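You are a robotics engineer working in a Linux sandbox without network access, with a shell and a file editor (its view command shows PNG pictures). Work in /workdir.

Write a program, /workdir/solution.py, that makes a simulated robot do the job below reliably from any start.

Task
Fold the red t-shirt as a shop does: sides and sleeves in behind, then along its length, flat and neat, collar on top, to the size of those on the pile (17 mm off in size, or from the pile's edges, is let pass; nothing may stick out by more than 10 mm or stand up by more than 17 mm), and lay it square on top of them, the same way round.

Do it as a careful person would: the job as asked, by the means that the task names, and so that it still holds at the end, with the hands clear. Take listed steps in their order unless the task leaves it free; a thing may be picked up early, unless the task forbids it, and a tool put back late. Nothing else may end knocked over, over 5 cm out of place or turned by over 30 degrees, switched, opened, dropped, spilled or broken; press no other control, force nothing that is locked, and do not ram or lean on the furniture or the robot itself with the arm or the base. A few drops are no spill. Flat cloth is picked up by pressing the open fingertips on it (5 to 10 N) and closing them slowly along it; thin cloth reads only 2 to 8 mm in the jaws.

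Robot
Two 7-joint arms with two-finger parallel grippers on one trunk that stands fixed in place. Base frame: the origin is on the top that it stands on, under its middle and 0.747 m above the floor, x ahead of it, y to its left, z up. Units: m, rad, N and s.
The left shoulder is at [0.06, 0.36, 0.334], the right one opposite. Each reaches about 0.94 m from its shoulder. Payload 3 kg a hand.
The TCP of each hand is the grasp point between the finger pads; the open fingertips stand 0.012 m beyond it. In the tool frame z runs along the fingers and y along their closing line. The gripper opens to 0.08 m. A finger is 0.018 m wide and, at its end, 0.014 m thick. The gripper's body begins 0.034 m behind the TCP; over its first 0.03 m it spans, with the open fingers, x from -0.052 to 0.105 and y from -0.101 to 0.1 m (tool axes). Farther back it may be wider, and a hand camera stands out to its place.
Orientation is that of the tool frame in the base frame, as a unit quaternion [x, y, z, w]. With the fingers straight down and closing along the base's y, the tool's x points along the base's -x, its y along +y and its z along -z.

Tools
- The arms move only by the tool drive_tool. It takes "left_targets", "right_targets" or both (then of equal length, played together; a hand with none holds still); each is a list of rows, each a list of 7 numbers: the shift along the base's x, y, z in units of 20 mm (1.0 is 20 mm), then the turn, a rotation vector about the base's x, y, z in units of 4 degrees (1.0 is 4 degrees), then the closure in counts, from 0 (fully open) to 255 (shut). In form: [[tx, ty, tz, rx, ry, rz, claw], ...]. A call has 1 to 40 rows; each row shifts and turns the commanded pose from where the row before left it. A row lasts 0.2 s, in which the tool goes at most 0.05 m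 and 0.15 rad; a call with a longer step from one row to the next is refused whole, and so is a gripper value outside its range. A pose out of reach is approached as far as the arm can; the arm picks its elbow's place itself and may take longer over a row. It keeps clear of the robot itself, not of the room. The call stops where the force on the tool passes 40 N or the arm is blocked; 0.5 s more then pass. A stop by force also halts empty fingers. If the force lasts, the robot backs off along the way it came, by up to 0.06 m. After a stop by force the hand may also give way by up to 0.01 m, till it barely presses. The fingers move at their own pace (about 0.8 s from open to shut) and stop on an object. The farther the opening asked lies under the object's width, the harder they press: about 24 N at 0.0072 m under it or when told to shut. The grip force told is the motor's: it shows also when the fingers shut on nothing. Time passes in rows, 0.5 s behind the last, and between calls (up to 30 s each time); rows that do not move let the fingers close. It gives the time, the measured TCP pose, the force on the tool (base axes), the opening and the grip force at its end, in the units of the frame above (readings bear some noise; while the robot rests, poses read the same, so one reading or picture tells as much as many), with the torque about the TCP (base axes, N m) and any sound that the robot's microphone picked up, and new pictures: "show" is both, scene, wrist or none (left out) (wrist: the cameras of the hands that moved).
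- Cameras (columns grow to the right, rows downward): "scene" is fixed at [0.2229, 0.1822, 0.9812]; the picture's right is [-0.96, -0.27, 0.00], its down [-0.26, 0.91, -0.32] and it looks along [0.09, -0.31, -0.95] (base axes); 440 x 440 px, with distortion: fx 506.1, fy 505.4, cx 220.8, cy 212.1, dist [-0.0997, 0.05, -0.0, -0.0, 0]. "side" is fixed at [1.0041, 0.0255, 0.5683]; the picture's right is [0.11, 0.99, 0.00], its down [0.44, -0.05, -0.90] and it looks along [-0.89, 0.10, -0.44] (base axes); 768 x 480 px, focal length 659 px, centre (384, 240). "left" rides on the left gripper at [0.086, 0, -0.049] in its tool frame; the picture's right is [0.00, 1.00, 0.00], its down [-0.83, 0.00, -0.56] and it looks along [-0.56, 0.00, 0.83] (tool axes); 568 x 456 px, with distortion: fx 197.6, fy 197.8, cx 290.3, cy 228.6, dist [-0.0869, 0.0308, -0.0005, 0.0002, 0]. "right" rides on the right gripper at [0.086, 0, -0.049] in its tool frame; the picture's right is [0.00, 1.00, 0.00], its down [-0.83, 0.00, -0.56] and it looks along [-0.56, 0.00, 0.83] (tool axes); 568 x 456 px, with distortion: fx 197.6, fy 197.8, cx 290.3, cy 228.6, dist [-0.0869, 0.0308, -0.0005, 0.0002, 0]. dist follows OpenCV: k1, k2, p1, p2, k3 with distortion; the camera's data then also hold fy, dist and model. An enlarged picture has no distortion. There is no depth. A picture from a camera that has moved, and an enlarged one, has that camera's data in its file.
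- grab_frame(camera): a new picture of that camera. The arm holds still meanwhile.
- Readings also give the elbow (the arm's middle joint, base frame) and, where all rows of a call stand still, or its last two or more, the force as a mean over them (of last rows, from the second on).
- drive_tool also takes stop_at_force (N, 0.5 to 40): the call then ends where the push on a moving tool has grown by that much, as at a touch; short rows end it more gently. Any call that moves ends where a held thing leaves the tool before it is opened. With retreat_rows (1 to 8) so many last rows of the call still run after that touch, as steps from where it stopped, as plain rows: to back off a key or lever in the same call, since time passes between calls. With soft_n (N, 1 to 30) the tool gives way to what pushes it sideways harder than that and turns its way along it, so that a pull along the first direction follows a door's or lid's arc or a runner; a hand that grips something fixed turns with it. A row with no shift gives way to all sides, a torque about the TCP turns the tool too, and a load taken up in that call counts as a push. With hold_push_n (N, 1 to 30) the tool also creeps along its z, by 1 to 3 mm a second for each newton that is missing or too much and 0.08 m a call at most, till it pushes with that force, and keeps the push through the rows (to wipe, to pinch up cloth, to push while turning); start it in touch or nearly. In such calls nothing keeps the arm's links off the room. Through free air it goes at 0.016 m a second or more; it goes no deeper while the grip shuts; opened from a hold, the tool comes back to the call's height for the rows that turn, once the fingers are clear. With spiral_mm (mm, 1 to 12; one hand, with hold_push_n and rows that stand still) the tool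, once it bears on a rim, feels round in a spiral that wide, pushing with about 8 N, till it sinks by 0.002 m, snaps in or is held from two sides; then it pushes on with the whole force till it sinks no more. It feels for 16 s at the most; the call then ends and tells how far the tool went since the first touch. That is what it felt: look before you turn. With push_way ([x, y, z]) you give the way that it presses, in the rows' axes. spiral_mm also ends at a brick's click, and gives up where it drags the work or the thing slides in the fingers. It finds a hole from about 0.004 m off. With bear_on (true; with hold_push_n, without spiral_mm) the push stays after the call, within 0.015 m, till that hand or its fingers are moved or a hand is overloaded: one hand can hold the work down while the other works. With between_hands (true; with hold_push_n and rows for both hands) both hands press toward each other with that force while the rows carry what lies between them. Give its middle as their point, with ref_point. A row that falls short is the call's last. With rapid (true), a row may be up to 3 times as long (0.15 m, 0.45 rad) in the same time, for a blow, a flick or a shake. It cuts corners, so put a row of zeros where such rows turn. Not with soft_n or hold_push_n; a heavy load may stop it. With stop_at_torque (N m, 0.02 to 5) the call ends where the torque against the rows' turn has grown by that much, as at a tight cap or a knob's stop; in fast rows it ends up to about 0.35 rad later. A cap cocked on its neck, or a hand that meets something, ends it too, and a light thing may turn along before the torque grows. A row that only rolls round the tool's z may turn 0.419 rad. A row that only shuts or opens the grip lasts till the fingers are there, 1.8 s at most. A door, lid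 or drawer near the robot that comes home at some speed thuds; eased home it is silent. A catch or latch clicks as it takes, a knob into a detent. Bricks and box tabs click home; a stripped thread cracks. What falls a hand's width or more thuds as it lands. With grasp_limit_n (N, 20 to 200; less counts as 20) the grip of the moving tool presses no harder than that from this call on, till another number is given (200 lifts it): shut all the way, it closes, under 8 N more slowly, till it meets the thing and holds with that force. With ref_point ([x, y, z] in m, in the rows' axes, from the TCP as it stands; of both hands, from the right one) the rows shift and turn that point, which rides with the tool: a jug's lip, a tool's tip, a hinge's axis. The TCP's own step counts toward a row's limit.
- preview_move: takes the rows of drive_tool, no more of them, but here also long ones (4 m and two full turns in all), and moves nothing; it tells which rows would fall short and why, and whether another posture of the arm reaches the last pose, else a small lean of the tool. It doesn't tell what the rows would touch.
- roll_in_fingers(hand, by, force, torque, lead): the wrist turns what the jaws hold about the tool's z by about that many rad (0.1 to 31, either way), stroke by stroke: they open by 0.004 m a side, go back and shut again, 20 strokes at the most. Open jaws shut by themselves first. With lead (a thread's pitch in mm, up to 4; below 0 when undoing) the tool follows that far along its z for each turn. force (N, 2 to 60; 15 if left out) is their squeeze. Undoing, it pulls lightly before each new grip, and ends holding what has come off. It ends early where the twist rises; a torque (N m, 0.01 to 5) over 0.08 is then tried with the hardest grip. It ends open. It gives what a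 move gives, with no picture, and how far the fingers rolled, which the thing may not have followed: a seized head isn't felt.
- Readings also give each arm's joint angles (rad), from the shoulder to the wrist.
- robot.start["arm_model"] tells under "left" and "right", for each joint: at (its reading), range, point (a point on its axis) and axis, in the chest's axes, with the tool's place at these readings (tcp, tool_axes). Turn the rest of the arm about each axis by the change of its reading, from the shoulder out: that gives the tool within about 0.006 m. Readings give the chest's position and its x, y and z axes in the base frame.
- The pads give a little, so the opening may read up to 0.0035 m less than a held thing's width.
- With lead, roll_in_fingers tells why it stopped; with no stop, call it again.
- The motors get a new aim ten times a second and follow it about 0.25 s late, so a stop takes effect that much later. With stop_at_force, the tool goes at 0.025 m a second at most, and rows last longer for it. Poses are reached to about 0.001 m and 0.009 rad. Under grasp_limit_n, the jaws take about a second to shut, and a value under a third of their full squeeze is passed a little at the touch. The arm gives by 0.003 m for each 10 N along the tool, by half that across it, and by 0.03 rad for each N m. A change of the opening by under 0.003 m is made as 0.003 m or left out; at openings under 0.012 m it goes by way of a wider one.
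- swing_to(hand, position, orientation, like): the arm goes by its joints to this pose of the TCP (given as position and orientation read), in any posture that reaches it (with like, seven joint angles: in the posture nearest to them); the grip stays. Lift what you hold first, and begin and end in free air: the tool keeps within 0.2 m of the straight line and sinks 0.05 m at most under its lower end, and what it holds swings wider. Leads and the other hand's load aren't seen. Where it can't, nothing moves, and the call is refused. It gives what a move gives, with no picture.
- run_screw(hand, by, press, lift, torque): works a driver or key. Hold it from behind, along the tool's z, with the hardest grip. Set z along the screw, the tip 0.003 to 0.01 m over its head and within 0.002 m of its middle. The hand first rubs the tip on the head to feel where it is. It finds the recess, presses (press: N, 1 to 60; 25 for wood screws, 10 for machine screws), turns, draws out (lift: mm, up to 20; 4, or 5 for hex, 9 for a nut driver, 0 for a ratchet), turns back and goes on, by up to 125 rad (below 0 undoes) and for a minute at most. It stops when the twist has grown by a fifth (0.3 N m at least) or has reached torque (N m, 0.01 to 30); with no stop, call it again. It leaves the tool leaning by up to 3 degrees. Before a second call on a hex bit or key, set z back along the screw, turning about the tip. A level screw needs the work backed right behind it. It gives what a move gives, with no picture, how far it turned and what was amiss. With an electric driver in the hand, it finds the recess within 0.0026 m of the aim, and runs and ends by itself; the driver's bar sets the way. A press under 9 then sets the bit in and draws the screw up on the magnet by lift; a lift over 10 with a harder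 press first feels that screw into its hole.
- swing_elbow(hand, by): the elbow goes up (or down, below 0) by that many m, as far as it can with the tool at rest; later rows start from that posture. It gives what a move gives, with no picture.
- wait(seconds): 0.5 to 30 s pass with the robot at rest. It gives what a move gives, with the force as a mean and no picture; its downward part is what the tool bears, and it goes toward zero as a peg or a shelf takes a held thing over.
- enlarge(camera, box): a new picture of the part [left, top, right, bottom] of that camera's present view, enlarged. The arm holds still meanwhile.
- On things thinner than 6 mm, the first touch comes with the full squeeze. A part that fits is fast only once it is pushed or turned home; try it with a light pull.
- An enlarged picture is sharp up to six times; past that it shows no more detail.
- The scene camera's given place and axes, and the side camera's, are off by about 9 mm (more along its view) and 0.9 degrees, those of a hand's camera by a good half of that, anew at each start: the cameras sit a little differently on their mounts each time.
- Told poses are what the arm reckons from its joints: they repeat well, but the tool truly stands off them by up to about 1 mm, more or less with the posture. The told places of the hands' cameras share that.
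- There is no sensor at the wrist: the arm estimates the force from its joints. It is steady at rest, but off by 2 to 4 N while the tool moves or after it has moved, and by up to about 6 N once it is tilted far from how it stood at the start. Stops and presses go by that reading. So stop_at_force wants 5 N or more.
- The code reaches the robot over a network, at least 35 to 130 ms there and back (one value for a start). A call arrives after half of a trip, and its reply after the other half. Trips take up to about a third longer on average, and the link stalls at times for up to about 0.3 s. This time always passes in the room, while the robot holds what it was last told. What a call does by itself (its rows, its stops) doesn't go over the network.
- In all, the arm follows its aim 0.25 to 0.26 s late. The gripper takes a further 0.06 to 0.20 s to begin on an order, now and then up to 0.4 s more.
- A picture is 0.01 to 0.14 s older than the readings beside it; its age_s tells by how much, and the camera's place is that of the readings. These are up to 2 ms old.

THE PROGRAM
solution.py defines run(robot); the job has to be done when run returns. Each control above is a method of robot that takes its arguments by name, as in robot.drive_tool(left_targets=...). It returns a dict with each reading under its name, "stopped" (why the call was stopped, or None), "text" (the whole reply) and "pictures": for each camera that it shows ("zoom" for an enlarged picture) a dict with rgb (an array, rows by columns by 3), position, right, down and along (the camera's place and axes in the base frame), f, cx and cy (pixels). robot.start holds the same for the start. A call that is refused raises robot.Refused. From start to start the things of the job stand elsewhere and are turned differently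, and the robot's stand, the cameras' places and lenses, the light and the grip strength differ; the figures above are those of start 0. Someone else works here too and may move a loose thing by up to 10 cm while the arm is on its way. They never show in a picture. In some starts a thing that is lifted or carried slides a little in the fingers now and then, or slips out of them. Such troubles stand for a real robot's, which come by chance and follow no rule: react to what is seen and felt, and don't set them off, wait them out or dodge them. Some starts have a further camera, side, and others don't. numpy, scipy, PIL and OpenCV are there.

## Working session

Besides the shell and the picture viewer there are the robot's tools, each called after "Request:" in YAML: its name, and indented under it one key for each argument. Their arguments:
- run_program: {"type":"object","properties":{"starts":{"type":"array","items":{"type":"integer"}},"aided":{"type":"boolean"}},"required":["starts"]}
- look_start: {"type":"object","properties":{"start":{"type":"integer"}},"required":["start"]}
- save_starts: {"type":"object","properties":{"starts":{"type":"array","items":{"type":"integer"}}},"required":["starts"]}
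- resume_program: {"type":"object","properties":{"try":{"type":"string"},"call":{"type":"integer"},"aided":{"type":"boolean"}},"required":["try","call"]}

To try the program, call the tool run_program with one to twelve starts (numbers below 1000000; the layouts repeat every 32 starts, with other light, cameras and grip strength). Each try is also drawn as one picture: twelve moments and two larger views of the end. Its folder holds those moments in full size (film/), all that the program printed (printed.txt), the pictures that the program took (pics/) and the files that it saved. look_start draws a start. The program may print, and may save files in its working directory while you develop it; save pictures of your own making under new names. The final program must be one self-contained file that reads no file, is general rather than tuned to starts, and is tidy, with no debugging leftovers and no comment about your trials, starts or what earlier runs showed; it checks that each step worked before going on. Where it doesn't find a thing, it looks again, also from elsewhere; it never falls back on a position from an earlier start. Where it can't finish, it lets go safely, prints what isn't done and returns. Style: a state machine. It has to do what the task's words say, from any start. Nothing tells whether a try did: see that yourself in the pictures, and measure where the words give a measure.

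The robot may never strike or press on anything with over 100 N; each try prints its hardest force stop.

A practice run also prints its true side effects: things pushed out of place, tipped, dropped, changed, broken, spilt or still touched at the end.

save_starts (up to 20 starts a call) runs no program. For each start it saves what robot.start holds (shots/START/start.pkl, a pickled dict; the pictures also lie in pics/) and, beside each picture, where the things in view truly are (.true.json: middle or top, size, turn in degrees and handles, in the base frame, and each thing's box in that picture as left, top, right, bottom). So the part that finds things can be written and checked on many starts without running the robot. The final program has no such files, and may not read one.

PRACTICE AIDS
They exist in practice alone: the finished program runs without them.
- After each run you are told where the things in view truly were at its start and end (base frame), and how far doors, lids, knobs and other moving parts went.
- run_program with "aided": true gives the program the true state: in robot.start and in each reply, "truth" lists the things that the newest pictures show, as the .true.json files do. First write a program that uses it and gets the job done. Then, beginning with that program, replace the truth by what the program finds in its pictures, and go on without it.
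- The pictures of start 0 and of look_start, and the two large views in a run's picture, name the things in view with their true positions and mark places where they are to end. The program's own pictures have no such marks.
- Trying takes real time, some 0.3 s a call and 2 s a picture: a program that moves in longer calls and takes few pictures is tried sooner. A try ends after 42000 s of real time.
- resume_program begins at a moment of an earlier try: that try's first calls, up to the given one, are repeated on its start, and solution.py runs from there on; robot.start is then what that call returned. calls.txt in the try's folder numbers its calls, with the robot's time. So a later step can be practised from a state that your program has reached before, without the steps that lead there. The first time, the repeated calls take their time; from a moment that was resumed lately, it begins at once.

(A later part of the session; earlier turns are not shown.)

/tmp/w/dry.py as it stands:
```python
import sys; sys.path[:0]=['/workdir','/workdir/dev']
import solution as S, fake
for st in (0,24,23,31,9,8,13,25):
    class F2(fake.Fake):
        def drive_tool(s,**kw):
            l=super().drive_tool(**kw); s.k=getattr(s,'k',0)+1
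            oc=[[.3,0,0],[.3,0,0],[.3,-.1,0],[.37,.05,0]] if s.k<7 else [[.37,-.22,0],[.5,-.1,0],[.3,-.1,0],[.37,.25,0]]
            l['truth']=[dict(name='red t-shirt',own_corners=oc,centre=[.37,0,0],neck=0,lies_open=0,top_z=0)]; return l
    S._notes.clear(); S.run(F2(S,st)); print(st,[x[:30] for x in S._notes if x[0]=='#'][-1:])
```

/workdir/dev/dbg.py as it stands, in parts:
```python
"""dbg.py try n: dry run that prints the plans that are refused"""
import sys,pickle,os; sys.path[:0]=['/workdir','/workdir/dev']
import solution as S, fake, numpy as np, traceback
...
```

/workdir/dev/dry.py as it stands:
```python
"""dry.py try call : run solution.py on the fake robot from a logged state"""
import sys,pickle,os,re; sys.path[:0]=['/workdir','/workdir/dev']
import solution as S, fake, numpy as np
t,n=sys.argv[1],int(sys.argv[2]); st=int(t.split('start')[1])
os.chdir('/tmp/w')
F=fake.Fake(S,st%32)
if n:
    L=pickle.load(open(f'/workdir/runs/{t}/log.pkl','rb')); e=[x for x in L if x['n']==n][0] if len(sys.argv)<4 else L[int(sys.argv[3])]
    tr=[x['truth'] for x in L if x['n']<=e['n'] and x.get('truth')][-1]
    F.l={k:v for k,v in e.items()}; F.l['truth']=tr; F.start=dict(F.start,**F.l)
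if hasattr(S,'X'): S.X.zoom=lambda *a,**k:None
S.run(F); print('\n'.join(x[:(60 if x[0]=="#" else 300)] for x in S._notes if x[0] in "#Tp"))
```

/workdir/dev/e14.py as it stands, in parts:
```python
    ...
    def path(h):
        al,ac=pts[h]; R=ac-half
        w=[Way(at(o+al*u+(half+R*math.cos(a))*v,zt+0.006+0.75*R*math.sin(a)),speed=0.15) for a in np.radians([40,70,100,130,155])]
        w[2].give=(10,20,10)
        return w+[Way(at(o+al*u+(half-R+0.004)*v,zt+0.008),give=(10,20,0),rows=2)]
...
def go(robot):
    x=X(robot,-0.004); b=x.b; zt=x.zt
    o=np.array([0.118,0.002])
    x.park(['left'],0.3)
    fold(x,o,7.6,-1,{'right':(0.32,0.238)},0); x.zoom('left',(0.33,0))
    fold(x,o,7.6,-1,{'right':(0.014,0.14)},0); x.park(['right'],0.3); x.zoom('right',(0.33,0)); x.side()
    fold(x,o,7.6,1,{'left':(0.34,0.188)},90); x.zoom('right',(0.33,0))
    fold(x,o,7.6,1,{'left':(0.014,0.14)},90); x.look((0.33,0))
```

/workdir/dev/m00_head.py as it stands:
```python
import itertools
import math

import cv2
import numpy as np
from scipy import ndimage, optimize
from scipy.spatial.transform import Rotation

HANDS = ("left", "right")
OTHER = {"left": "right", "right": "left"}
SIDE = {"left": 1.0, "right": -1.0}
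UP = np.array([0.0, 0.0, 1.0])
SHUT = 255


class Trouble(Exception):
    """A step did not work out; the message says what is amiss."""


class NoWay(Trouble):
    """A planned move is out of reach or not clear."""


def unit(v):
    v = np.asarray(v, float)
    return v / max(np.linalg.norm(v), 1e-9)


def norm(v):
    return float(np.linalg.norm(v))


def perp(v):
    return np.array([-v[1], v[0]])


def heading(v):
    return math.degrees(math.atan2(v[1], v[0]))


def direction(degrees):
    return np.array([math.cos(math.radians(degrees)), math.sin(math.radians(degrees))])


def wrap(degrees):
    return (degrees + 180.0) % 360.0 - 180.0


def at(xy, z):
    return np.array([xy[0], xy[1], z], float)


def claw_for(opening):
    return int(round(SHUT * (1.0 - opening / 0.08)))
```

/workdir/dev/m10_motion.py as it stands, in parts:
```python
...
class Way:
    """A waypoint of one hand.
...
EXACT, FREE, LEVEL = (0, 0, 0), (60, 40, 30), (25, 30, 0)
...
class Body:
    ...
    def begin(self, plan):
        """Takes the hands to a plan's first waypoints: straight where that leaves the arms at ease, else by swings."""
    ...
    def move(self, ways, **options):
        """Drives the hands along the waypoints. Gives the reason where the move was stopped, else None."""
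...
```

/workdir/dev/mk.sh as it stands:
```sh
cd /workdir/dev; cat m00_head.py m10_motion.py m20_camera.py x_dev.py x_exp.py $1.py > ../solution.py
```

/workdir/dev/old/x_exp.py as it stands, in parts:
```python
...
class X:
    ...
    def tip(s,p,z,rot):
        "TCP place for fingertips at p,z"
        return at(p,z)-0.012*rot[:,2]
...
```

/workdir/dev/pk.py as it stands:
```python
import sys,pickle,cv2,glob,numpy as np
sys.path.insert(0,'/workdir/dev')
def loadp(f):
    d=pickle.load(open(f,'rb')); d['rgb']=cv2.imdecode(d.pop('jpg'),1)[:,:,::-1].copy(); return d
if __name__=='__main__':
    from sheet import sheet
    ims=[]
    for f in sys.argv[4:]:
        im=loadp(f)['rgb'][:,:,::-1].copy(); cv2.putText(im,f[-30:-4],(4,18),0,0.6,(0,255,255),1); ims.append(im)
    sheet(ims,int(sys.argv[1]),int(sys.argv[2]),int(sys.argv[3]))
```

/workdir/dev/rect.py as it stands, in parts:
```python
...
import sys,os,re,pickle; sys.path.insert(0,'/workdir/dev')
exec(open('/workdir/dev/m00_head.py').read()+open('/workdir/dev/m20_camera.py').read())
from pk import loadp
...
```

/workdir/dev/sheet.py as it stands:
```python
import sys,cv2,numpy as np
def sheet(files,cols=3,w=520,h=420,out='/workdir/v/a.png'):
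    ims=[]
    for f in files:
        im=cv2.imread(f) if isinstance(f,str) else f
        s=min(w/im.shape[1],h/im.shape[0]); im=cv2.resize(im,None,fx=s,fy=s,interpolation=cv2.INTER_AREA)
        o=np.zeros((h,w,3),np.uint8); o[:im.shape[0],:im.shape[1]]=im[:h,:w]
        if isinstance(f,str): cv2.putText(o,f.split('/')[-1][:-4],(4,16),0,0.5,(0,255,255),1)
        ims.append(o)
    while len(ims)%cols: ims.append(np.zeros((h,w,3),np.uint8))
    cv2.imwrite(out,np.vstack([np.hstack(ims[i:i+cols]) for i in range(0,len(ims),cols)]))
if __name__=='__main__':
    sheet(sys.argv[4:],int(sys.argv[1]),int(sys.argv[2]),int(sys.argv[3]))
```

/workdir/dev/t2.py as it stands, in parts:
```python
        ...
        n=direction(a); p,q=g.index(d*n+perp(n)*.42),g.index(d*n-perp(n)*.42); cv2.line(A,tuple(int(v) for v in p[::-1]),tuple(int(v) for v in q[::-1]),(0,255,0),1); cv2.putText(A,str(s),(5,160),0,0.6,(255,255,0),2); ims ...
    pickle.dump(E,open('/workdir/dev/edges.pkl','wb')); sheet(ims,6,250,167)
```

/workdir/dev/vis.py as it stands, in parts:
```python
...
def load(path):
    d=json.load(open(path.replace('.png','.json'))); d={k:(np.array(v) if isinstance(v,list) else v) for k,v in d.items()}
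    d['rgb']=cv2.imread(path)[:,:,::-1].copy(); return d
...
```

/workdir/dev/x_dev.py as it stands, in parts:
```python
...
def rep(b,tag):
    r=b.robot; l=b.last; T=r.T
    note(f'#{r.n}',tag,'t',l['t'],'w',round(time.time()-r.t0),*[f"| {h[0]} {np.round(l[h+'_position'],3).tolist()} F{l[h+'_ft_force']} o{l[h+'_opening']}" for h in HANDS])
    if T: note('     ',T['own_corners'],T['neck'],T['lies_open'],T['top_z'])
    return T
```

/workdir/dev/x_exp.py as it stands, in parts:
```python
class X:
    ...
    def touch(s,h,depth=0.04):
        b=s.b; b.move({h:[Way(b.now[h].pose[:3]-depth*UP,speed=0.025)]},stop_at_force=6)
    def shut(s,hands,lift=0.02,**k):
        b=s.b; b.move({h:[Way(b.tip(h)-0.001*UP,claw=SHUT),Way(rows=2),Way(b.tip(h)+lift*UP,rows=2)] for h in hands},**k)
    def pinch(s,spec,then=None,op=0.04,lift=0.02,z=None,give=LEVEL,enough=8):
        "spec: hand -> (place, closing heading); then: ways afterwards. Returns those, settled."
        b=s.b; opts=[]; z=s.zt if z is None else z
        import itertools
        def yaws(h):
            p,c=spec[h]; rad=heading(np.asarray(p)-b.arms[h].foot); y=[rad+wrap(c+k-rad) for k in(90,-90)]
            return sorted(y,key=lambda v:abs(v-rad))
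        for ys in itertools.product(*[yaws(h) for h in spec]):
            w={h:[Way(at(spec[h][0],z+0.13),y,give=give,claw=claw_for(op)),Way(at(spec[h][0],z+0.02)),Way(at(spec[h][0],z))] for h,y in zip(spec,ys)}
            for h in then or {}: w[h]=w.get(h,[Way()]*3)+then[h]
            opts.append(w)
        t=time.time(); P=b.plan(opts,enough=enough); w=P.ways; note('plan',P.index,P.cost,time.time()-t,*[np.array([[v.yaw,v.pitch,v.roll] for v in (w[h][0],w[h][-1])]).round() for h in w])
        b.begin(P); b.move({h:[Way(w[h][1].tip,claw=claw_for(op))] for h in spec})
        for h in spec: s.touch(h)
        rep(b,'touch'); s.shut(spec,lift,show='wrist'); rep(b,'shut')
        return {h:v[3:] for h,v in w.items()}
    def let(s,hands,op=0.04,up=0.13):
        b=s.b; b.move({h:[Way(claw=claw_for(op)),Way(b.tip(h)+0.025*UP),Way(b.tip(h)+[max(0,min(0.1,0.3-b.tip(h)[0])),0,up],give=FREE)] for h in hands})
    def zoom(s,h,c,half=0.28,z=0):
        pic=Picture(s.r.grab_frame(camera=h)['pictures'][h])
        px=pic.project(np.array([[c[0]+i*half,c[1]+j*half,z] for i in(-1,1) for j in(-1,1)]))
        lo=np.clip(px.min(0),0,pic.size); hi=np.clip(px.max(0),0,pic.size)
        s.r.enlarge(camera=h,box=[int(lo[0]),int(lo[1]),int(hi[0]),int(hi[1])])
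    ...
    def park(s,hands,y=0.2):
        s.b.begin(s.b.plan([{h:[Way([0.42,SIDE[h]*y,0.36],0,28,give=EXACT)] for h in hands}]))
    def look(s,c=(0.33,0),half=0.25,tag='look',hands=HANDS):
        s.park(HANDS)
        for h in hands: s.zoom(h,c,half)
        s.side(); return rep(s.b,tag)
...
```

View /workdir/v/b.png

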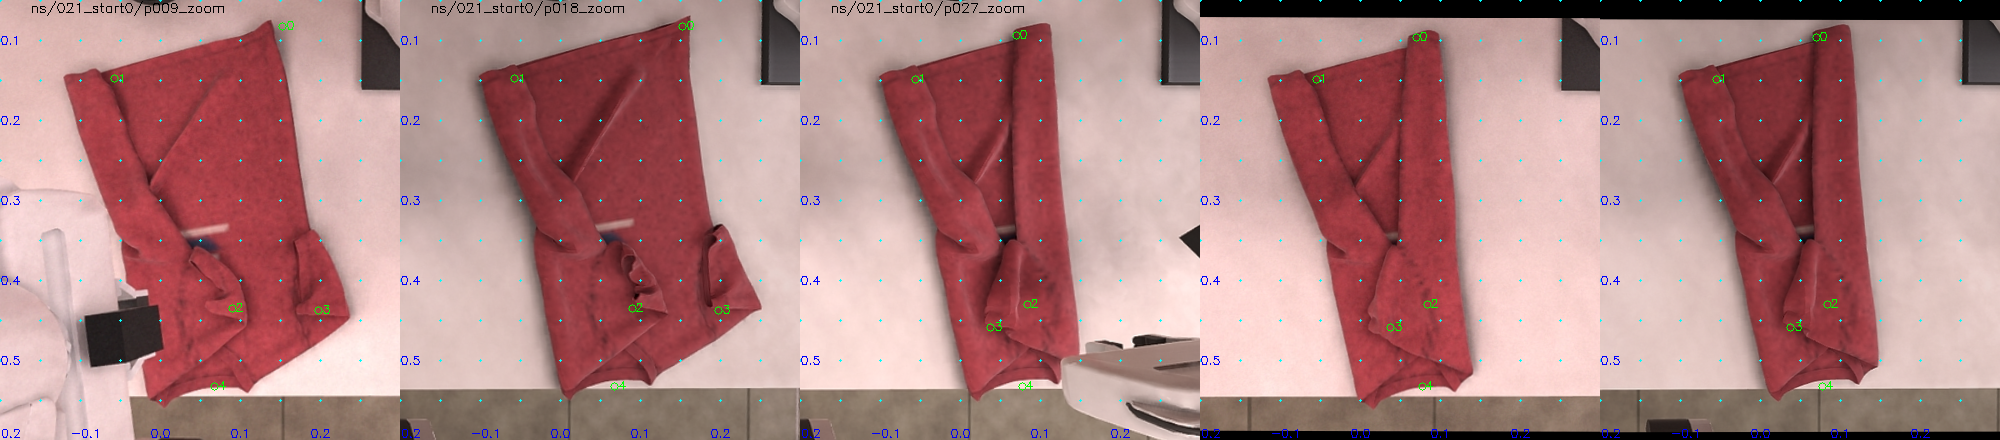

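View /workdir/v/a.png

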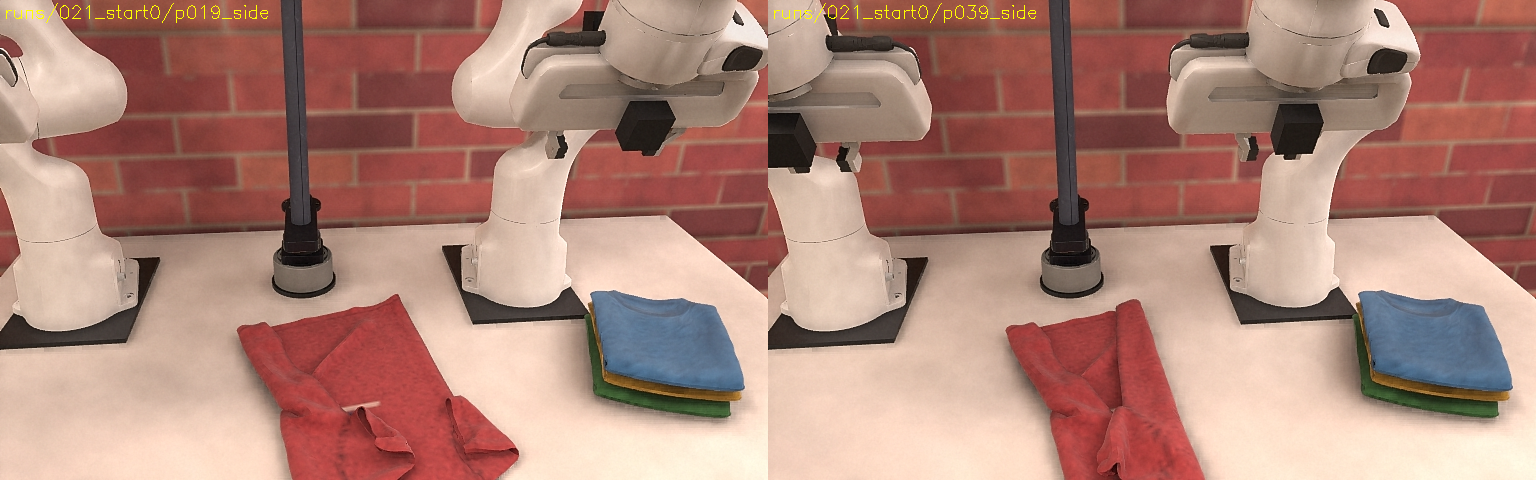

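```bash
cd /workdir
cat > dev/e15.py <<'E'
def fold(x,o,ang,sgn,h,al,ac,short,half=0.0945):
    b=x.b; zt=x.zt; u=direction(ang); v=perp(u)*sgn
    R=ac-half-short/2; mid=ac-R
    w=[Way(at(o+al*u+(mid+R*math.cos(a))*v,zt+0.008+0.75*R*math.sin(a)),speed=0.15) for a in np.radians([45,90,135])]
    w[1].give=(10,20,10)
    w+=[Way(at(o+al*u+(mid-R)*v,zt+0.01),give=(10,20,0),rows=2)]
    w=x.pinch({h:(o+al*u+ac*v,ang+90)},{h:w},op=0.028,lift=0.01,give=(15,30,0),enough=15)
    b.move(w,show='wrist'); rep(b,'folded'); x.let([h],op=0.028)
def go(robot):
    x=X(robot,-0.004); b=x.b; zt=x.zt
    o=np.array([0.118,0.002])
    fold(x,o,7.6,-1,'right',0.025,0.142,0.0); x.zoom('left',(0.33,0))
    fold(x,o,7.6,-1,'right',0.32,0.238,0.04); x.look((0.33,0),hands=['right'])
    fold(x,o,7.6,1,'left',0.02,0.142,0.0); x.zoom('right',(0.33,0))
    fold(x,o,7.6,1,'left',0.34,0.188,0.02); x.look((0.33,0))
E
sed -i 's/x.let(\[h\],op=0.028)/x.let([h],op=0.028)/' dev/e15.py; sed -i "s/^    o=np.array(\[0.118,0.002\])/    o=np.array([0.118,0.002]); x.park(['left'],0.3)/; s/x.look((0.33,0),hands=\['right'\])/x.park(['right'],0.3); x.zoom('right',(0.33,0))/" dev/e15.py
sh dev/mk.sh e15; python3 dev/dry.py 020_start0 3 | grep -e plan -e look -e TROU
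```

```text
plan 0 8.688 0.054 [[25.0, 32.0, 0.0], [29.0, 15.0, 0.0]]
plan 0 0.902 0.009 [[8.0, 1.0, 0.0], [8.0, 0.0, 0.0]]
plan 0 63.793 0.268 [[-21.0, 28.0, 0.0], [-24.0, 23.0, 0.0]]
plan 0 0.372 0.008 [[8.0, 6.0, 0.0], [8.0, 0.0, 0.0]]
#29 look t 123.0 w 1 | l [0.426, 0.2, 0.371] F[0.0, 2.1, -0.
```

Request:
resume_program:
  try: "020_start0"
  call: 29
  aided: true

```text
start 0: the program ran to its end; ended at 126 s after 38 calls; force stops 1, the hardest at 40 N; side effects: none; picture: runs/022_start0/film.png
truly, at the start (base frame, m): red t-shirt middle [0.292, 0.045, 0.014], its own corners (two of the hem, then the upper outer ends) [[0.328, 0.087, -0.004], [0.291, 0.038, -0.006], [0.236, 0.087, -0.006], [0.38, -0.041, -0.006]], the middle of its top edge [0.265, -0.006, -0.005], 22% lying open; folded blue t-shirt middle [0.279, 0.497, 0.045], turned 71.0 degrees; folded yellow t-shirt middle [0.271, 0.503, 0.023], turned 72.0 degrees; folded green t-shirt middle [0.275, 0.494, 0.003], turned 70.0 degrees
truly, at the end (base frame, m): red t-shirt middle [0.324, 0.039, -0.002], its own corners (two of the hem, then the upper outer ends) [[0.095, 0.071, 0.016], [0.122, -0.038, 0.004], [0.454, -0.167, 0.002], [0.405, 0.203, 0.01]], the middle of its top edge [0.515, 0.085, -0.006], 76% lying open
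```

```bash
cd /workdir; PX=440 python3 dev/rect.py 0.05 0.6 -0.25 0.3 -0.004 5 runs/022_start0/p*zoom.pkl; cp v/a.png v/b.png;  python3 dev/pk.py 4 500 401 runs/022_start0/p*left.pkl runs/022_start0/p*right.pkl;  cat runs/022_start0/notes.txt | cut -c1-200
```

```text
plan 0 8.688 0.055 [[25.0, 32.0, 0.0], [29.0, 15.0, 0.0]]
#4 touch t 78.1 w 11 | l [0.426, 0.3, 0.371] F[0.6, 0.1, -0.2] o0.08 | r [0.169, -0.131, 0.01] F[-0.8, -0.8, 2.5] o0.0277
      [[0.144, 0.147, 0.025], [0.143, -0.134, 0.005], [0.481, -0.189, 0.003], [0.437, 0.198, 0.011]] [0.533, 0.069, -0.006] 0.94 0.025
#5 shut t 79.8 w 24 | l [0.426, 0.3, 0.371] F[0.7, 0.3, -0.3] o0.08 | r [0.169, -0.132, 0.019] F[0.1, -0.4, -2.2] o0.002
      [[0.082, 0.156, 0.006], [0.141, -0.14, 0.014], [0.481, -0.189, 0.003], [0.437, 0.198, 0.011]] [0.533, 0.069, -0.006] 0.96 0.015
#6 folded t 81.8 w 39 | l [0.426, 0.3, 0.371] F[-0.8, 0.5, -0.4] o0.08 | r [0.151, -0.041, 0.016] F[-0.1, 0.9, -0.1] o0.002
      [[0.081, 0.157, 0.006], [0.129, -0.043, 0.003], [0.442, -0.176, 0.002], [0.437, 0.197, 0.011]] [0.531, 0.067, -0.006] 0.85 0.019
plan 0 0.902 0.009 [[8.0, 1.0, 0.0], [8.0, 0.0, 0.0]]
STOP 12 stopped in row 6 (right hand): the force on the tool passed its limit at 40 N (the readings are from after the stop); the commanded pose is now the measured one
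#12 touch t 90.7 w 61 | l [0.426, 0.3, 0.371] F[-1.1, 0.9, -0.4] o0.08 | r [0.466, -0.192, 0.005] F[-1.6, -0.7, -0.2] o0.0281
      [[0.081, 0.157, 0.006], [0.123, -0.043, 0.006], [0.442, -0.176, 0.002], [0.437, 0.198, 0.011]] [0.531, 0.067, -0.006] 0.86 0.019
#13 shut t 92.3 w 65 | l [0.426, 0.3, 0.371] F[-1.1, 0.9, -0.3] o0.08 | r [0.467, -0.192, 0.015] F[-1.3, 1.2, -1.6] o0.0
      [[0.081, 0.157, 0.006], [0.123, -0.043, 0.006], [0.442, -0.176, 0.002], [0.437, 0.198, 0.011]] [0.531, 0.067, -0.006] 0.86 0.019
#14 folded t 95.5 w 68 | l [0.426, 0.3, 0.371] F[-1.1, 1.8, 0.2] o0.08 | r [0.434, 0.053, 0.017] F[-1.1, -0.1, 1.0] o0.0
      [[0.081, 0.157, 0.006], [0.123, -0.043, 0.006], [0.442, -0.176, 0.002], [0.437, 0.198, 0.011]] [0.531, 0.067, -0.006] 0.86 0.019
plan 0 63.793 0.26 [[-21.0, 28.0, 0.0], [-24.0, 23.0, 0.0]]
#21 touch t 105.9 w 83 | l [0.127, 0.142, 0.01] F[2.5, 1.5, 24.3] o0.0281 | r [0.426, -0.3, 0.37] F[-1.1, -1.7, 0.0] o0.0281
      [[0.084, 0.157, 0.003], [0.123, -0.043, 0.005], [0.442, -0.176, 0.002], [0.437, 0.198, 0.011]] [0.531, 0.067, -0.006] 0.86 0.019
#22 shut t 107.5 w 96 | l [0.126, 0.143, 0.018] F[1.9, -0.4, 0.2] o0.0031 | r [0.426, -0.3, 0.37] F[-1.6, -0.5, -0.5] o0.0281
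      [[0.088, 0.164, 0.011], [0.122, -0.039, 0.005], [0.442, -0.176, 0.002], [0.434, 0.198, 0.011]] [0.529, 0.068, -0.006] 0.84 0.019
#23 folded t 109.5 w 113 | l [0.136, 0.05, 0.017] F[2.2, 2.4, 3.1] o0.0031 | r [0.426, -0.3, 0.371] F[-1.6, -0.5, -0.6] o0.0281
      [[0.1, 0.072, 0.012], [0.121, -0.041, 0.005], [0.446, -0.174, 0.002], [0.406, 0.188, 0.011]] [0.519, 0.075, -0.006] 0.73 0.022
plan 0 0.372 0.008 [[8.0, 6.0, 0.0], [8.0, 0.0, 0.0]]
#29 touch t 117.1 w 142 | l [0.432, 0.234, 0.007] F[1.0, 0.7, 6.6] o0.0281 | r [0.426, -0.3, 0.371] F[-0.3, -0.5, -0.4] o0.0281
      [[0.096, 0.07, 0.018], [0.122, -0.037, 0.005], [0.446, -0.174, 0.002], [0.408, 0.19, 0.011]] [0.519, 0.075, -0.006] 0.75 0.024
#30 shut t 118.7 w 152 | l [0.431, 0.234, 0.017] F[0.2, 0.2, 0.0] o0.0 | r [0.426, -0.3, 0.371] F[-0.3, -0.4, -0.3] o0.0281
      [[0.095, 0.071, 0.016], [0.122, -0.038, 0.004], [0.454, -0.167, 0.002], [0.405, 0.203, 0.01]] [0.515, 0.085, -0.006] 0.76 0.025
#31 folded t 121.3 w 154 | l [0.452, 0.068, 0.018] F[0.1, 0.8, -0.6] o0.0 | r [0.426, -0.3, 0.371] F[-0.4, -0.1, -0.8] o0.0281
      [[0.095, 0.071, 0.016], [0.122, -0.038, 0.004], [0.454, -0.167, 0.002], [0.405, 0.203, 0.01]] [0.515, 0.085, -0.006] 0.76 0.025
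#38 look t 125.3 w 160 | l [0.425, 0.201, 0.371] F[0.1, 1.3, 0.6] o0.0281 | r [0.426, -0.2, 0.37] F[-2.2, -2.3, -2.2] o0.0281
      [[0.095, 0.071, 0.016], [0.122, -0.038, 0.004], [0.454, -0.167, 0.002], [0.405, 0.203, 0.01]] [0.515, 0.085, -0.006] 0.76 0.025
```

View /workdir/v/b.png

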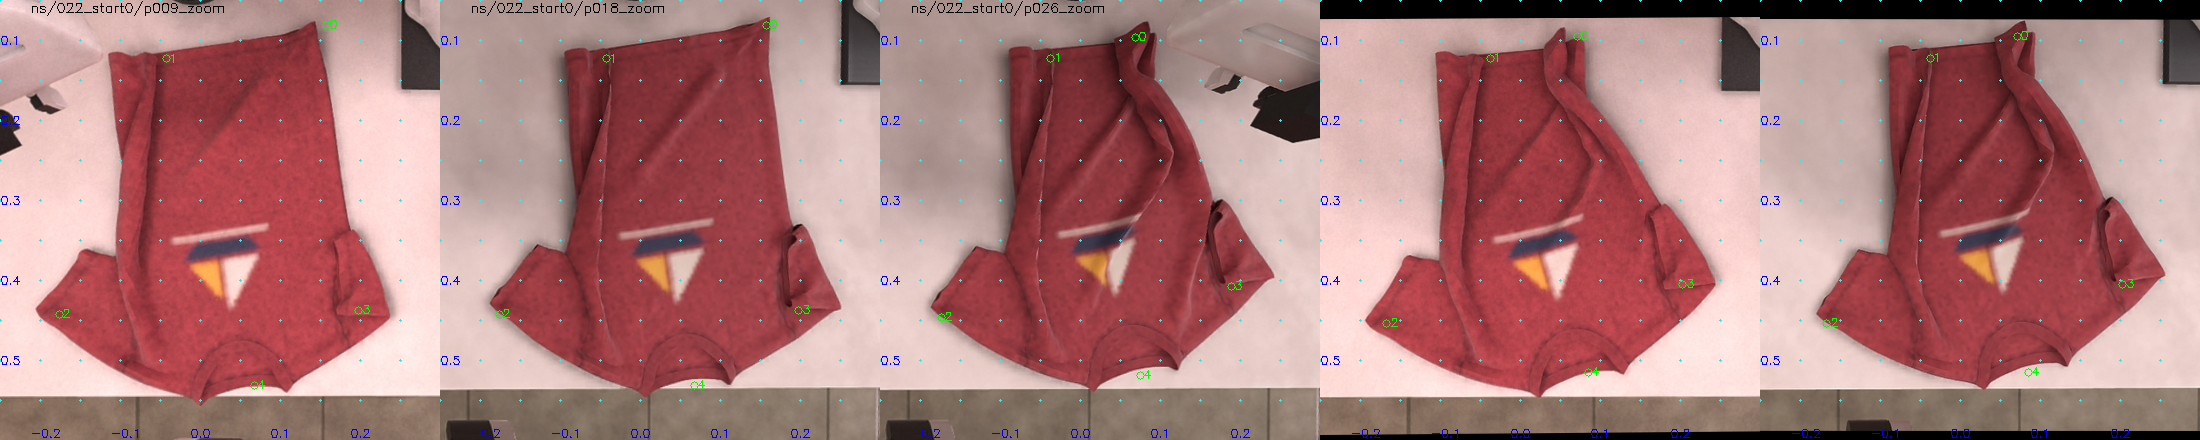

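```bash
cd /workdir
cat > dev/place.py <<'E'
import sys,pickle; sys.path.insert(0,'/workdir/dev')
exec(open('/workdir/dev/m00_head.py').read())
from sheet import sheet
E=pickle.load(open('/workdir/dev/edges.pkl','rb')); T0=pickle.load(open('/workdir/dev/truth0.pkl','rb'))
def pile_of(s):
    t=T0[s].get('folded blue t-shirt')
    if t: return np.array(t['centre'][:2]),t['yaw']
    return {5:(np.array([0.19,-0.11]),-75),18:(np.array([0.21,-0.11]),-55),29:(np.array([0.22,-0.21]),-65)}[s]
B={'left':np.array([0.06,0.36]),'right':np.array([0.06,-0.36])}
def segd(p,a,b):
    d=b-a; t=np.clip(((p-a)*d).sum(-1)/(d*d).sum(-1),0,1); return np.linalg.norm(p-a-t[...,None]*d,axis=-1)
def boxd(p,c,yaw,hs):
    u=direction(yaw); q=np.abs(np.stack([(p-c)@u,(p-c)@perp(u)],-1))-hs
    return np.linalg.norm(np.maximum(q,0),axis=-1)+np.minimum(q.max(-1),0)
pen=lambda v,want,sc:(np.maximum(0,want-v)/sc)**2
def pair(L,R,rmin=0.27,sep=0.24):
    c=0
    for h,p in (('left',L),('right',R)):
        r=np.linalg.norm(p-B[h],axis=-1); c=c+pen(r,rmin,0.035)+pen(-r,-0.7,0.04)+pen(segd(np.array([-0.03,0]),B[h],p),0.16,0.02)
    return c+pen(np.minimum(segd(L,B['right'],R),segd(R,B['left'],L)),sep,0.04)
def search(s,case):
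    a,far=E[s]; n=direction(a); pc,py=pile_of(s); wall=far>0.58
    th=np.arange(-100,101,10)+(0 if case>0 else 180)
    X,Y,TH,D=[v.ravel() for v in np.meshgrid(np.arange(0.08,0.66,0.015),np.arange(-0.45,0.46,0.03),th,[0,0.05,0.1,0.16])]
    o=np.stack([X,Y],-1); u=np.stack([np.cos(np.radians(TH)),np.sin(np.radians(TH))],-1); v=np.stack([-u[:,1],u[:,0]],-1)
    P=lambda al,ac:o+np.asarray(al)[...,None]*u+ac*v
    inside=lambda p:far-p@n
    pd=lambda p:boxd(p,pc,py,np.array([0.1,0.12]))
    fixed=lambda p:np.minimum(np.minimum(boxd(p,np.array([0.03,0.36]),0,np.array([0.13,0.1])),boxd(p,np.array([0.03,-0.36]),0,np.array([0.13,0.1]))),np.linalg.norm(p,axis=-1)-0.055)
    c={}
    c['table']=sum(pen(inside(P(al,k*ac)),m,sc) for k in(1,-1) for al,ac,m,sc in((0.01,0.14,0.03,0.01),(0.39,0.085,0.03,0.01),(0.32,0.24,0.02,0.04)))
    outline=[P(al,k*ac) for k in(1,-1) for al,ac in((0,0),(0,.075),(0,.15),(.14,.15),(.28,.15),(.33,.25),(.4,.13),(.435,.05))]
    c['clear']=pen(np.min([fixed(p) for p in outline],0),0.02,0.015)+pen(np.min([pd(p) for p in outline+[P(0.2,0)]],0),0.07,0.025)
    Ls=0.435+D
    c['tail']=sum(pen(np.minimum(pd(P(f*Ls,k*0.15)),fixed(P(f*Ls,k*0.15))),0.02,0.03) for k in(1,0,-1) for f in(0.8,1))+pen(inside(P(Ls,0)),0.0,0.04)*(1-np.abs(u@n)**4)
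    if wall: c['tail']=c['tail']+sum(pen(inside(P(Ls,k*0.145)),0.1,0.02)+pen(inside(P(0.0,k*0.145)),0.1,0.02)+pen(inside(P(0.32,k*0.24)),0.08,0.02) for k in(1,-1))
    c['lay']=pair(P(Ls,case*0.145),P(Ls,-case*0.145),0.23)+pair(P(Ls/2,case*0.145),P(Ls/2,-case*0.145))+pair(P(0.0,case*0.145),P(0.0,-case*0.145))
    c['side']=0
    for k in(1,-1):
        A=[(P(0.01,k*0.14),P(0.32,k*0.24)),(P(0.01,k*0.05),P(0.32,-k*0.02))]
        c['side']=c['side']+np.minimum(sum(pair(p,q) for p,q in A),sum(pair(q,p) for p,q in A))/2
    A=[(P(al,0.08),P(al,-0.08)) for al in(0.39,0.03)]
    c['len']=np.minimum(sum(pair(p,q,sep=0.15) for p,q in A),sum(pair(q,p,sep=0.15) for p,q in A))/2
    c['drag']=((0.16-D)/0.1)**2
    tot=sum(c.values()); i=tot.argmin()
    return o[i],TH[i],D[i],{k:round(float(v[i]),1) for k,v in c.items() if v[i]>0.5},tot[i]
if __name__=='__main__':
    ims=[]
    for s in range(32):
        im=np.full((190,320,3),255,np.uint8); px=lambda p:(int((p[1]+0.8)/0.005),int((p[0]+0.15)/0.005))
        poly=lambda pts,col:cv2.polylines(im,[np.array([px(p) for p in pts])],True,col,1,cv2.LINE_AA)
        a,far=E[s]; n=direction(a); poly([far*n+perp(n),far*n-perp(n)],(0,150,0)); pc,py=pile_of(s); w=direction(py)
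        poly([pc+i*0.095*w+j*0.115*perp(w) for i,j in((1,1),(1,-1),(-1,-1),(-1,1))],(200,100,0))
        for k in(1,-1): poly([(-.1,k*.26),(.16,k*.26),(.16,k*.46),(-.1,k*.46)],(0,0,0))
        cv2.circle(im,px((0,0)),10,(0,0,0)); txt=f'{s}'
        for case,col in((1,(0,0,255)),(-1,(255,0,255))):
            o,th,d,c,tot=search(s,case); u=direction(th); txt+=f' {tot:.0f}'
            S=[(0,.15),(.27,.15),(.33,.25),(.435,.055)]; poly([o+al*u+ac*perp(u) for al,ac in S+[(x,-y) for x,y in S[::-1]]],col); cv2.circle(im,px(o+(0.435+d)*u),3,col,-1)
        cv2.putText(im,txt,(5,182),0,0.6,(0,0,0),1); ims.append(im)
    sheet(ims,6,320,190)
E
time python3 dev/place.py
```

```text
real	1m7.266s
user	1m5.948s
sys	0m1.189s
```

View /workdir/v/a.png

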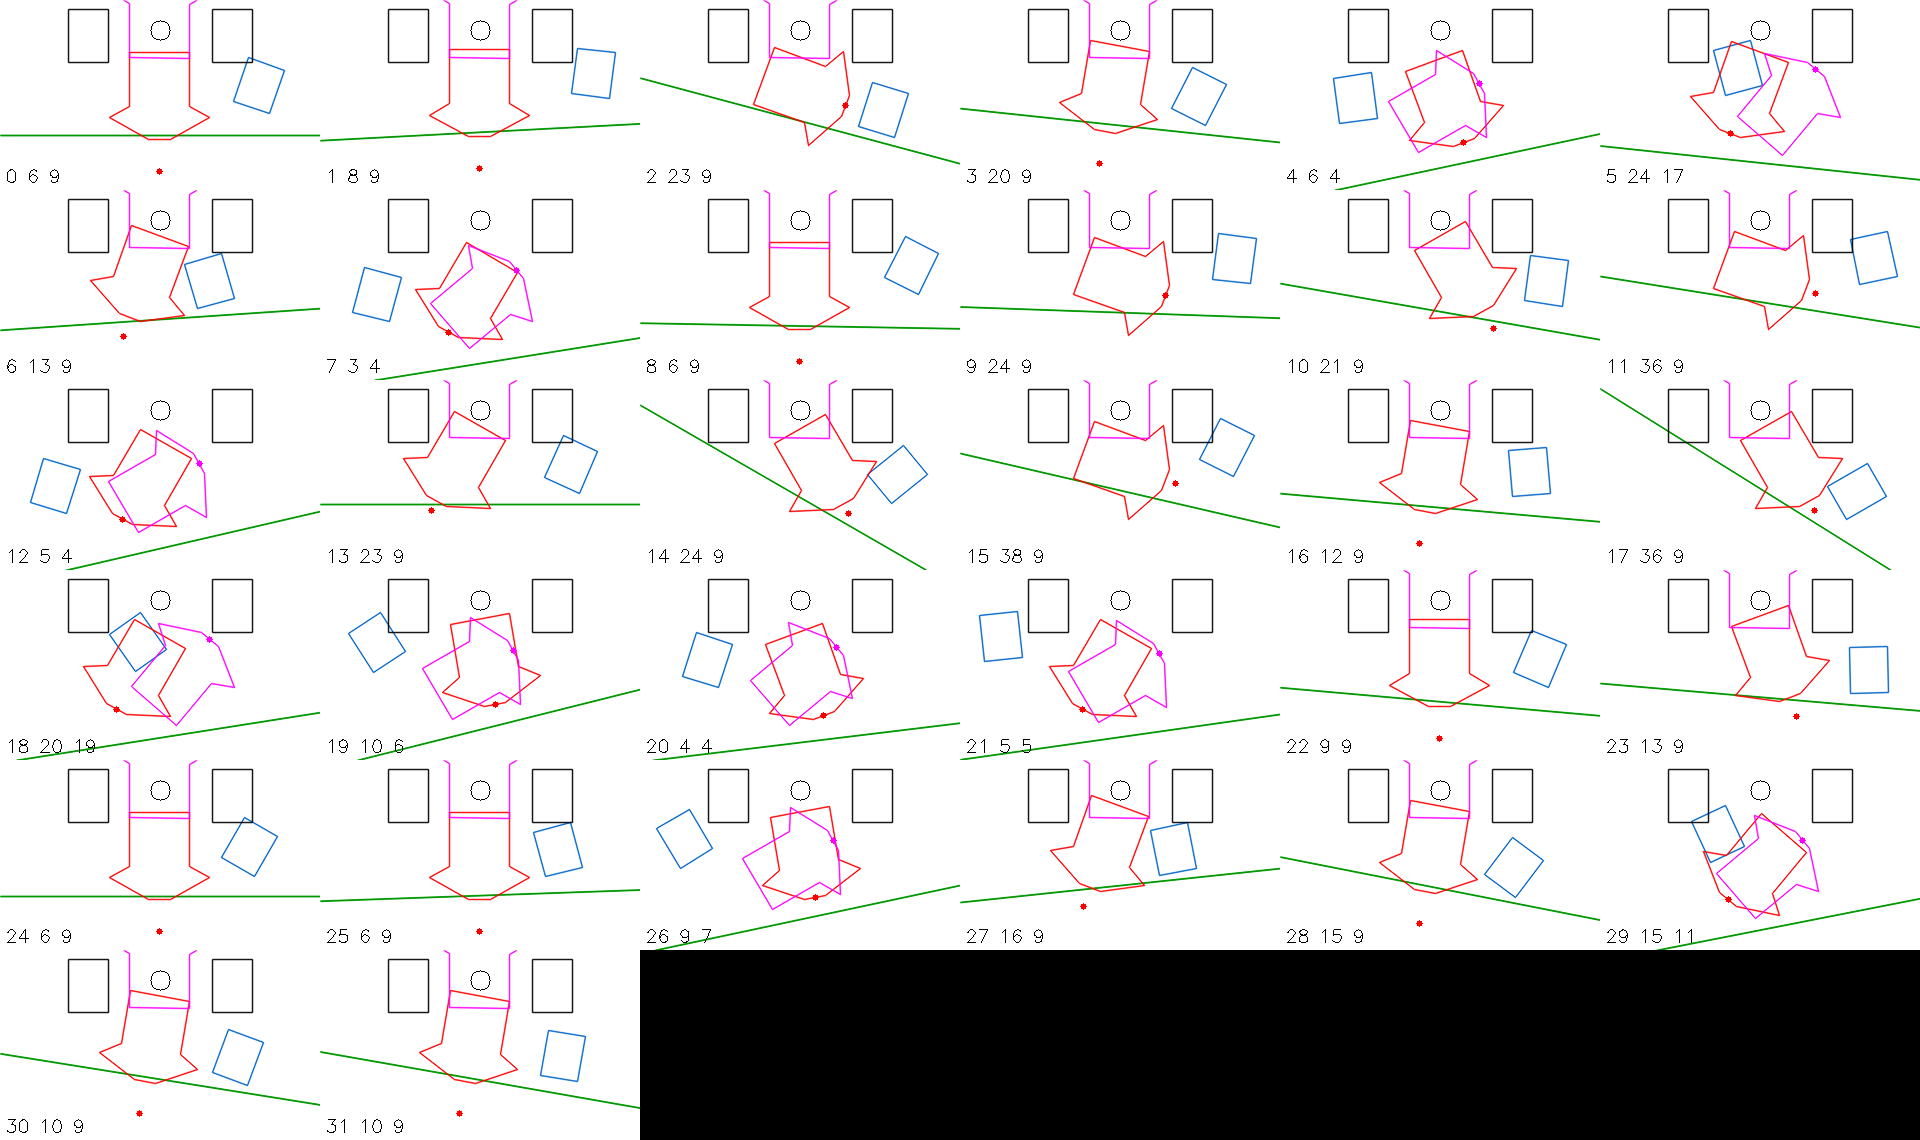

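```bash
cd /workdir
python3 - <<'E'
p='/workdir/dev/x_exp.py'; s=open(p).read()
s=s.replace("""        b.begin(P); b.move({h:[Way(w[h][1].tip,claw=claw_for(op))] for h in spec})
        for h in spec: s.touch(h)
        rep(b,'touch'); s.shut(spec,lift,show='wrist'); rep(b,'shut')
""","""        b.begin(P)
        def low(h): 
            v=w[h][2]; return v.tip+UP*(0.008*abs(math.sin(math.radians(v.pitch)))-press)
        b.move({h:[Way(w[h][1].tip,claw=claw_for(op)),Way(low(h),rows=3)] for h in spec})
        rep(b,'touch'); b.move({h:[Way(claw=SHUT),Way(rows=2),Way(low(h)+lift*UP,rows=1)] for h in spec},show='wrist'); rep(b,'shut')
""").replace("give=LEVEL,enough=8)","give=LEVEL,enough=8,press=0.003)")
s=s.replace("        import itertools\n","")
open(p,'w').write(s)
E
cat > dev/e16.py <<'E'
def fold(x,o,ang,sgn,pts,half=0.0945):
    b=x.b; zt=x.zt; u=direction(ang); v=perp(u)*sgn
    def path(al,ac,short,bias):
        R=ac-half-short/2; mid=ac-R
        w=[Way(at(o+(al+bias*(1-math.cos(a))/2)*u+(mid+R*math.cos(a))*v,zt+0.008+0.75*R*math.sin(a)),speed=0.15) for a in np.radians([45,90,135])]
        w[1].give=(10,20,10)
        return w+[Way(at(o+(al+bias)*u+(mid-R)*v,zt+0.01),give=(10,20,0),rows=2)]
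    w=x.pinch({h:(o+p[0]*u+p[1]*v,ang+90) for h,p in pts.items()},{h:path(*p) for h,p in pts.items()},op=0.028,lift=0.01,give=(15,30,0),enough=15)
    b.move(w,show='wrist'); rep(b,'folded'); x.let(list(pts),op=0.028)
def go(robot):
    x=X(robot,-0.004); b=x.b; zt=x.zt
    o=np.array([0.118,0.002])
    fold(x,o,7.6,-1,{'right':(0.025,0.142,0.01,0),'left':(0.32,0.238,0.045,0)}); x.look((0.33,0))
    x.park(['right'],0.3)
    fold(x,o,7.6,1,{'left':(0.34,0.188,0.01,0.015)}); x.look((0.33,0))
E
sh dev/mk.sh e16; python3 dev/dry.py 020_start0 3 | grep -e plan -e look -e TROU
```

```text
plan 0 11.594 0.116 [[28.0, 31.0, 0.0], [24.0, 13.0, 0.0]] [[15.0, 23.0, 0.0], [15.0, 2.0, 0.0]]
#8 look t 86.5 w 0 | l [0.426, 0.2, 0.371] F[0.0, 2.1, -0.7]
plan 0 0.387 0.008 [[8.0, 6.0, 0.0], [8.0, 0.0, 0.0]]
#16 look t 97.8 w 0 | l [0.426, 0.2, 0.371] F[0.0, 2.1, -0.7
```

Request:
resume_program:
  try: "020_start0"
  call: 29
  aided: true

```text
start 0: the program ran to its end; ended at 102 s after 24 calls; force stops 0; side effects: none; picture: runs/023_start0/film.png
truly, at the start (base frame, m): red t-shirt middle [0.292, 0.045, 0.014], its own corners (two of the hem, then the upper outer ends) [[0.328, 0.087, -0.004], [0.291, 0.038, -0.006], [0.236, 0.087, -0.006], [0.38, -0.041, -0.006]], the middle of its top edge [0.265, -0.006, -0.005], 22% lying open; folded blue t-shirt middle [0.279, 0.497, 0.045], turned 71.0 degrees; folded yellow t-shirt middle [0.271, 0.503, 0.023], turned 72.0 degrees; folded green t-shirt middle [0.275, 0.494, 0.003], turned 70.0 degrees
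truly, at the end (base frame, m): red t-shirt middle [0.345, 0.032, -0.001], its own corners (two of the hem, then the upper outer ends) [[0.138, 0.158, 0.002], [0.133, -0.042, 0.009], [0.444, 0.051, 0.011], [0.479, 0.069, -0.001]], the middle of its top edge [0.537, 0.061, -0.006], 60% lying open
```

```bash
cd /workdir; PX=500 python3 dev/rect.py 0.05 0.6 -0.2 0.3 -0.004 4 runs/023_start0/p*zoom.pkl; cat runs/023_start0/notes.txt | cut -c1-200;  tail -25 runs/023_start0/calls.txt | tr '\n' ';'
```

```text
plan 0 11.594 0.119 [[28.0, 31.0, 0.0], [24.0, 13.0, 0.0]] [[15.0, 23.0, 0.0], [15.0, 2.0, 0.0]]
#3 touch t 78.8 w 10 | l [0.472, -0.191, 0.01] F[0.6, 2.2, 3.7] o0.0281 | r [0.167, -0.132, 0.01] F[-1.4, -2.3, 8.7] o0.0277
      [[0.144, 0.147, 0.025], [0.147, -0.133, 0.005], [0.48, -0.189, 0.003], [0.437, 0.198, 0.011]] [0.533, 0.069, -0.006] 0.94 0.025
#4 shut t 80.6 w 23 | l [0.471, -0.19, 0.017] F[-0.1, 2.0, -0.1] o0.0023 | r [0.167, -0.132, 0.017] F[-1.0, -0.2, -1.1] o0.0023
      [[0.087, 0.153, 0.009], [0.142, -0.137, 0.013], [0.481, -0.187, 0.009], [0.442, 0.189, 0.011]] [0.533, 0.057, -0.006] 0.95 0.013
#5 folded t 83.5 w 45 | l [0.435, 0.048, 0.019] F[0.1, 0.0, 0.1] o0.0023 | r [0.153, -0.05, 0.018] F[-0.3, -0.4, 0.3] o0.0023
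      [[0.087, 0.154, 0.008], [0.13, -0.052, 0.007], [0.447, 0.052, 0.015], [0.442, 0.189, 0.011]] [0.533, 0.057, -0.006] 0.77 0.018
#12 look t 87.8 w 63 | l [0.425, 0.2, 0.371] F[-1.0, 2.4, -0.3] o0.0285 | r [0.425, -0.2, 0.371] F[-3.0, 0.4, -1.8] o0.0281
      [[0.087, 0.154, 0.008], [0.129, -0.047, 0.009], [0.446, 0.053, 0.018], [0.442, 0.189, 0.011]] [0.533, 0.057, -0.006] 0.77 0.018
plan 0 0.387 0.008 [[8.0, 6.0, 0.0], [8.0, 0.0, 0.0]]
#15 touch t 93.1 w 74 | l [0.432, 0.234, 0.009] F[-0.6, 1.8, 8.3] o0.0281 | r [0.425, -0.3, 0.371] F[-1.9, -0.2, 0.8] o0.0281
      [[0.087, 0.154, 0.008], [0.129, -0.047, 0.009], [0.446, 0.053, 0.018], [0.446, 0.192, 0.003]] [0.533, 0.057, -0.006] 0.77 0.018
#16 shut t 94.9 w 92 | l [0.431, 0.234, 0.016] F[1.0, 0.3, -0.7] o0.0035 | r [0.425, -0.3, 0.371] F[-1.9, -0.2, 0.9] o0.0281
      [[0.086, 0.154, 0.008], [0.131, -0.046, 0.009], [0.446, 0.062, 0.017], [0.445, 0.203, 0.005]] [0.533, 0.067, -0.006] 0.77 0.017
#17 folded t 97.6 w 118 | l [0.468, 0.06, 0.018] F[-0.1, 1.5, 2.9] o0.0035 | r [0.425, -0.3, 0.371] F[-1.8, -0.1, 1.6] o0.0281
      [[0.138, 0.157, 0.003], [0.133, -0.042, 0.009], [0.444, 0.048, 0.003], [0.48, 0.068, -0.003]] [0.537, 0.061, -0.006] 0.6 0.023
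#24 look t 101.2 w 136 | l [0.425, 0.201, 0.371] F[1.2, 1.4, -0.2] o0.0273 | r [0.425, -0.2, 0.371] F[-1.6, -1.3, -0.3] o0.0281
      [[0.138, 0.158, 0.002], [0.133, -0.042, 0.009], [0.444, 0.051, 0.011], [0.479, 0.069, -0.001]] [0.537, 0.061, -0.006] 0.6 0.022
29 71.6 s drive_tool;30 74.7 s swing_to;31 77.0 s swing_to;32 78.8 s drive_tool;33 80.6 s drive_tool;34 83.5 s drive_tool;35 85.8 s drive_tool;36 87.8 s drive_tool;37 87.9 s grab_frame;38 88.0 s enlarge;39 88.1 s grab_frame;40 88.3 s enlarge;41 88.4 s grab_frame;42 89.6 s drive_tool;43 91.3 s drive_tool;44 93.1 s drive_tool;45 94.9 s drive_tool;46 97.6 s drive_tool;47 99.4 s drive_tool;48 101.2 s drive_tool;49 101.3 s grab_frame;50 101.4 s enlarge;51 101.5 s grab_frame;52 101.6 s enlarge;53 101.8 s grab_frame;
```

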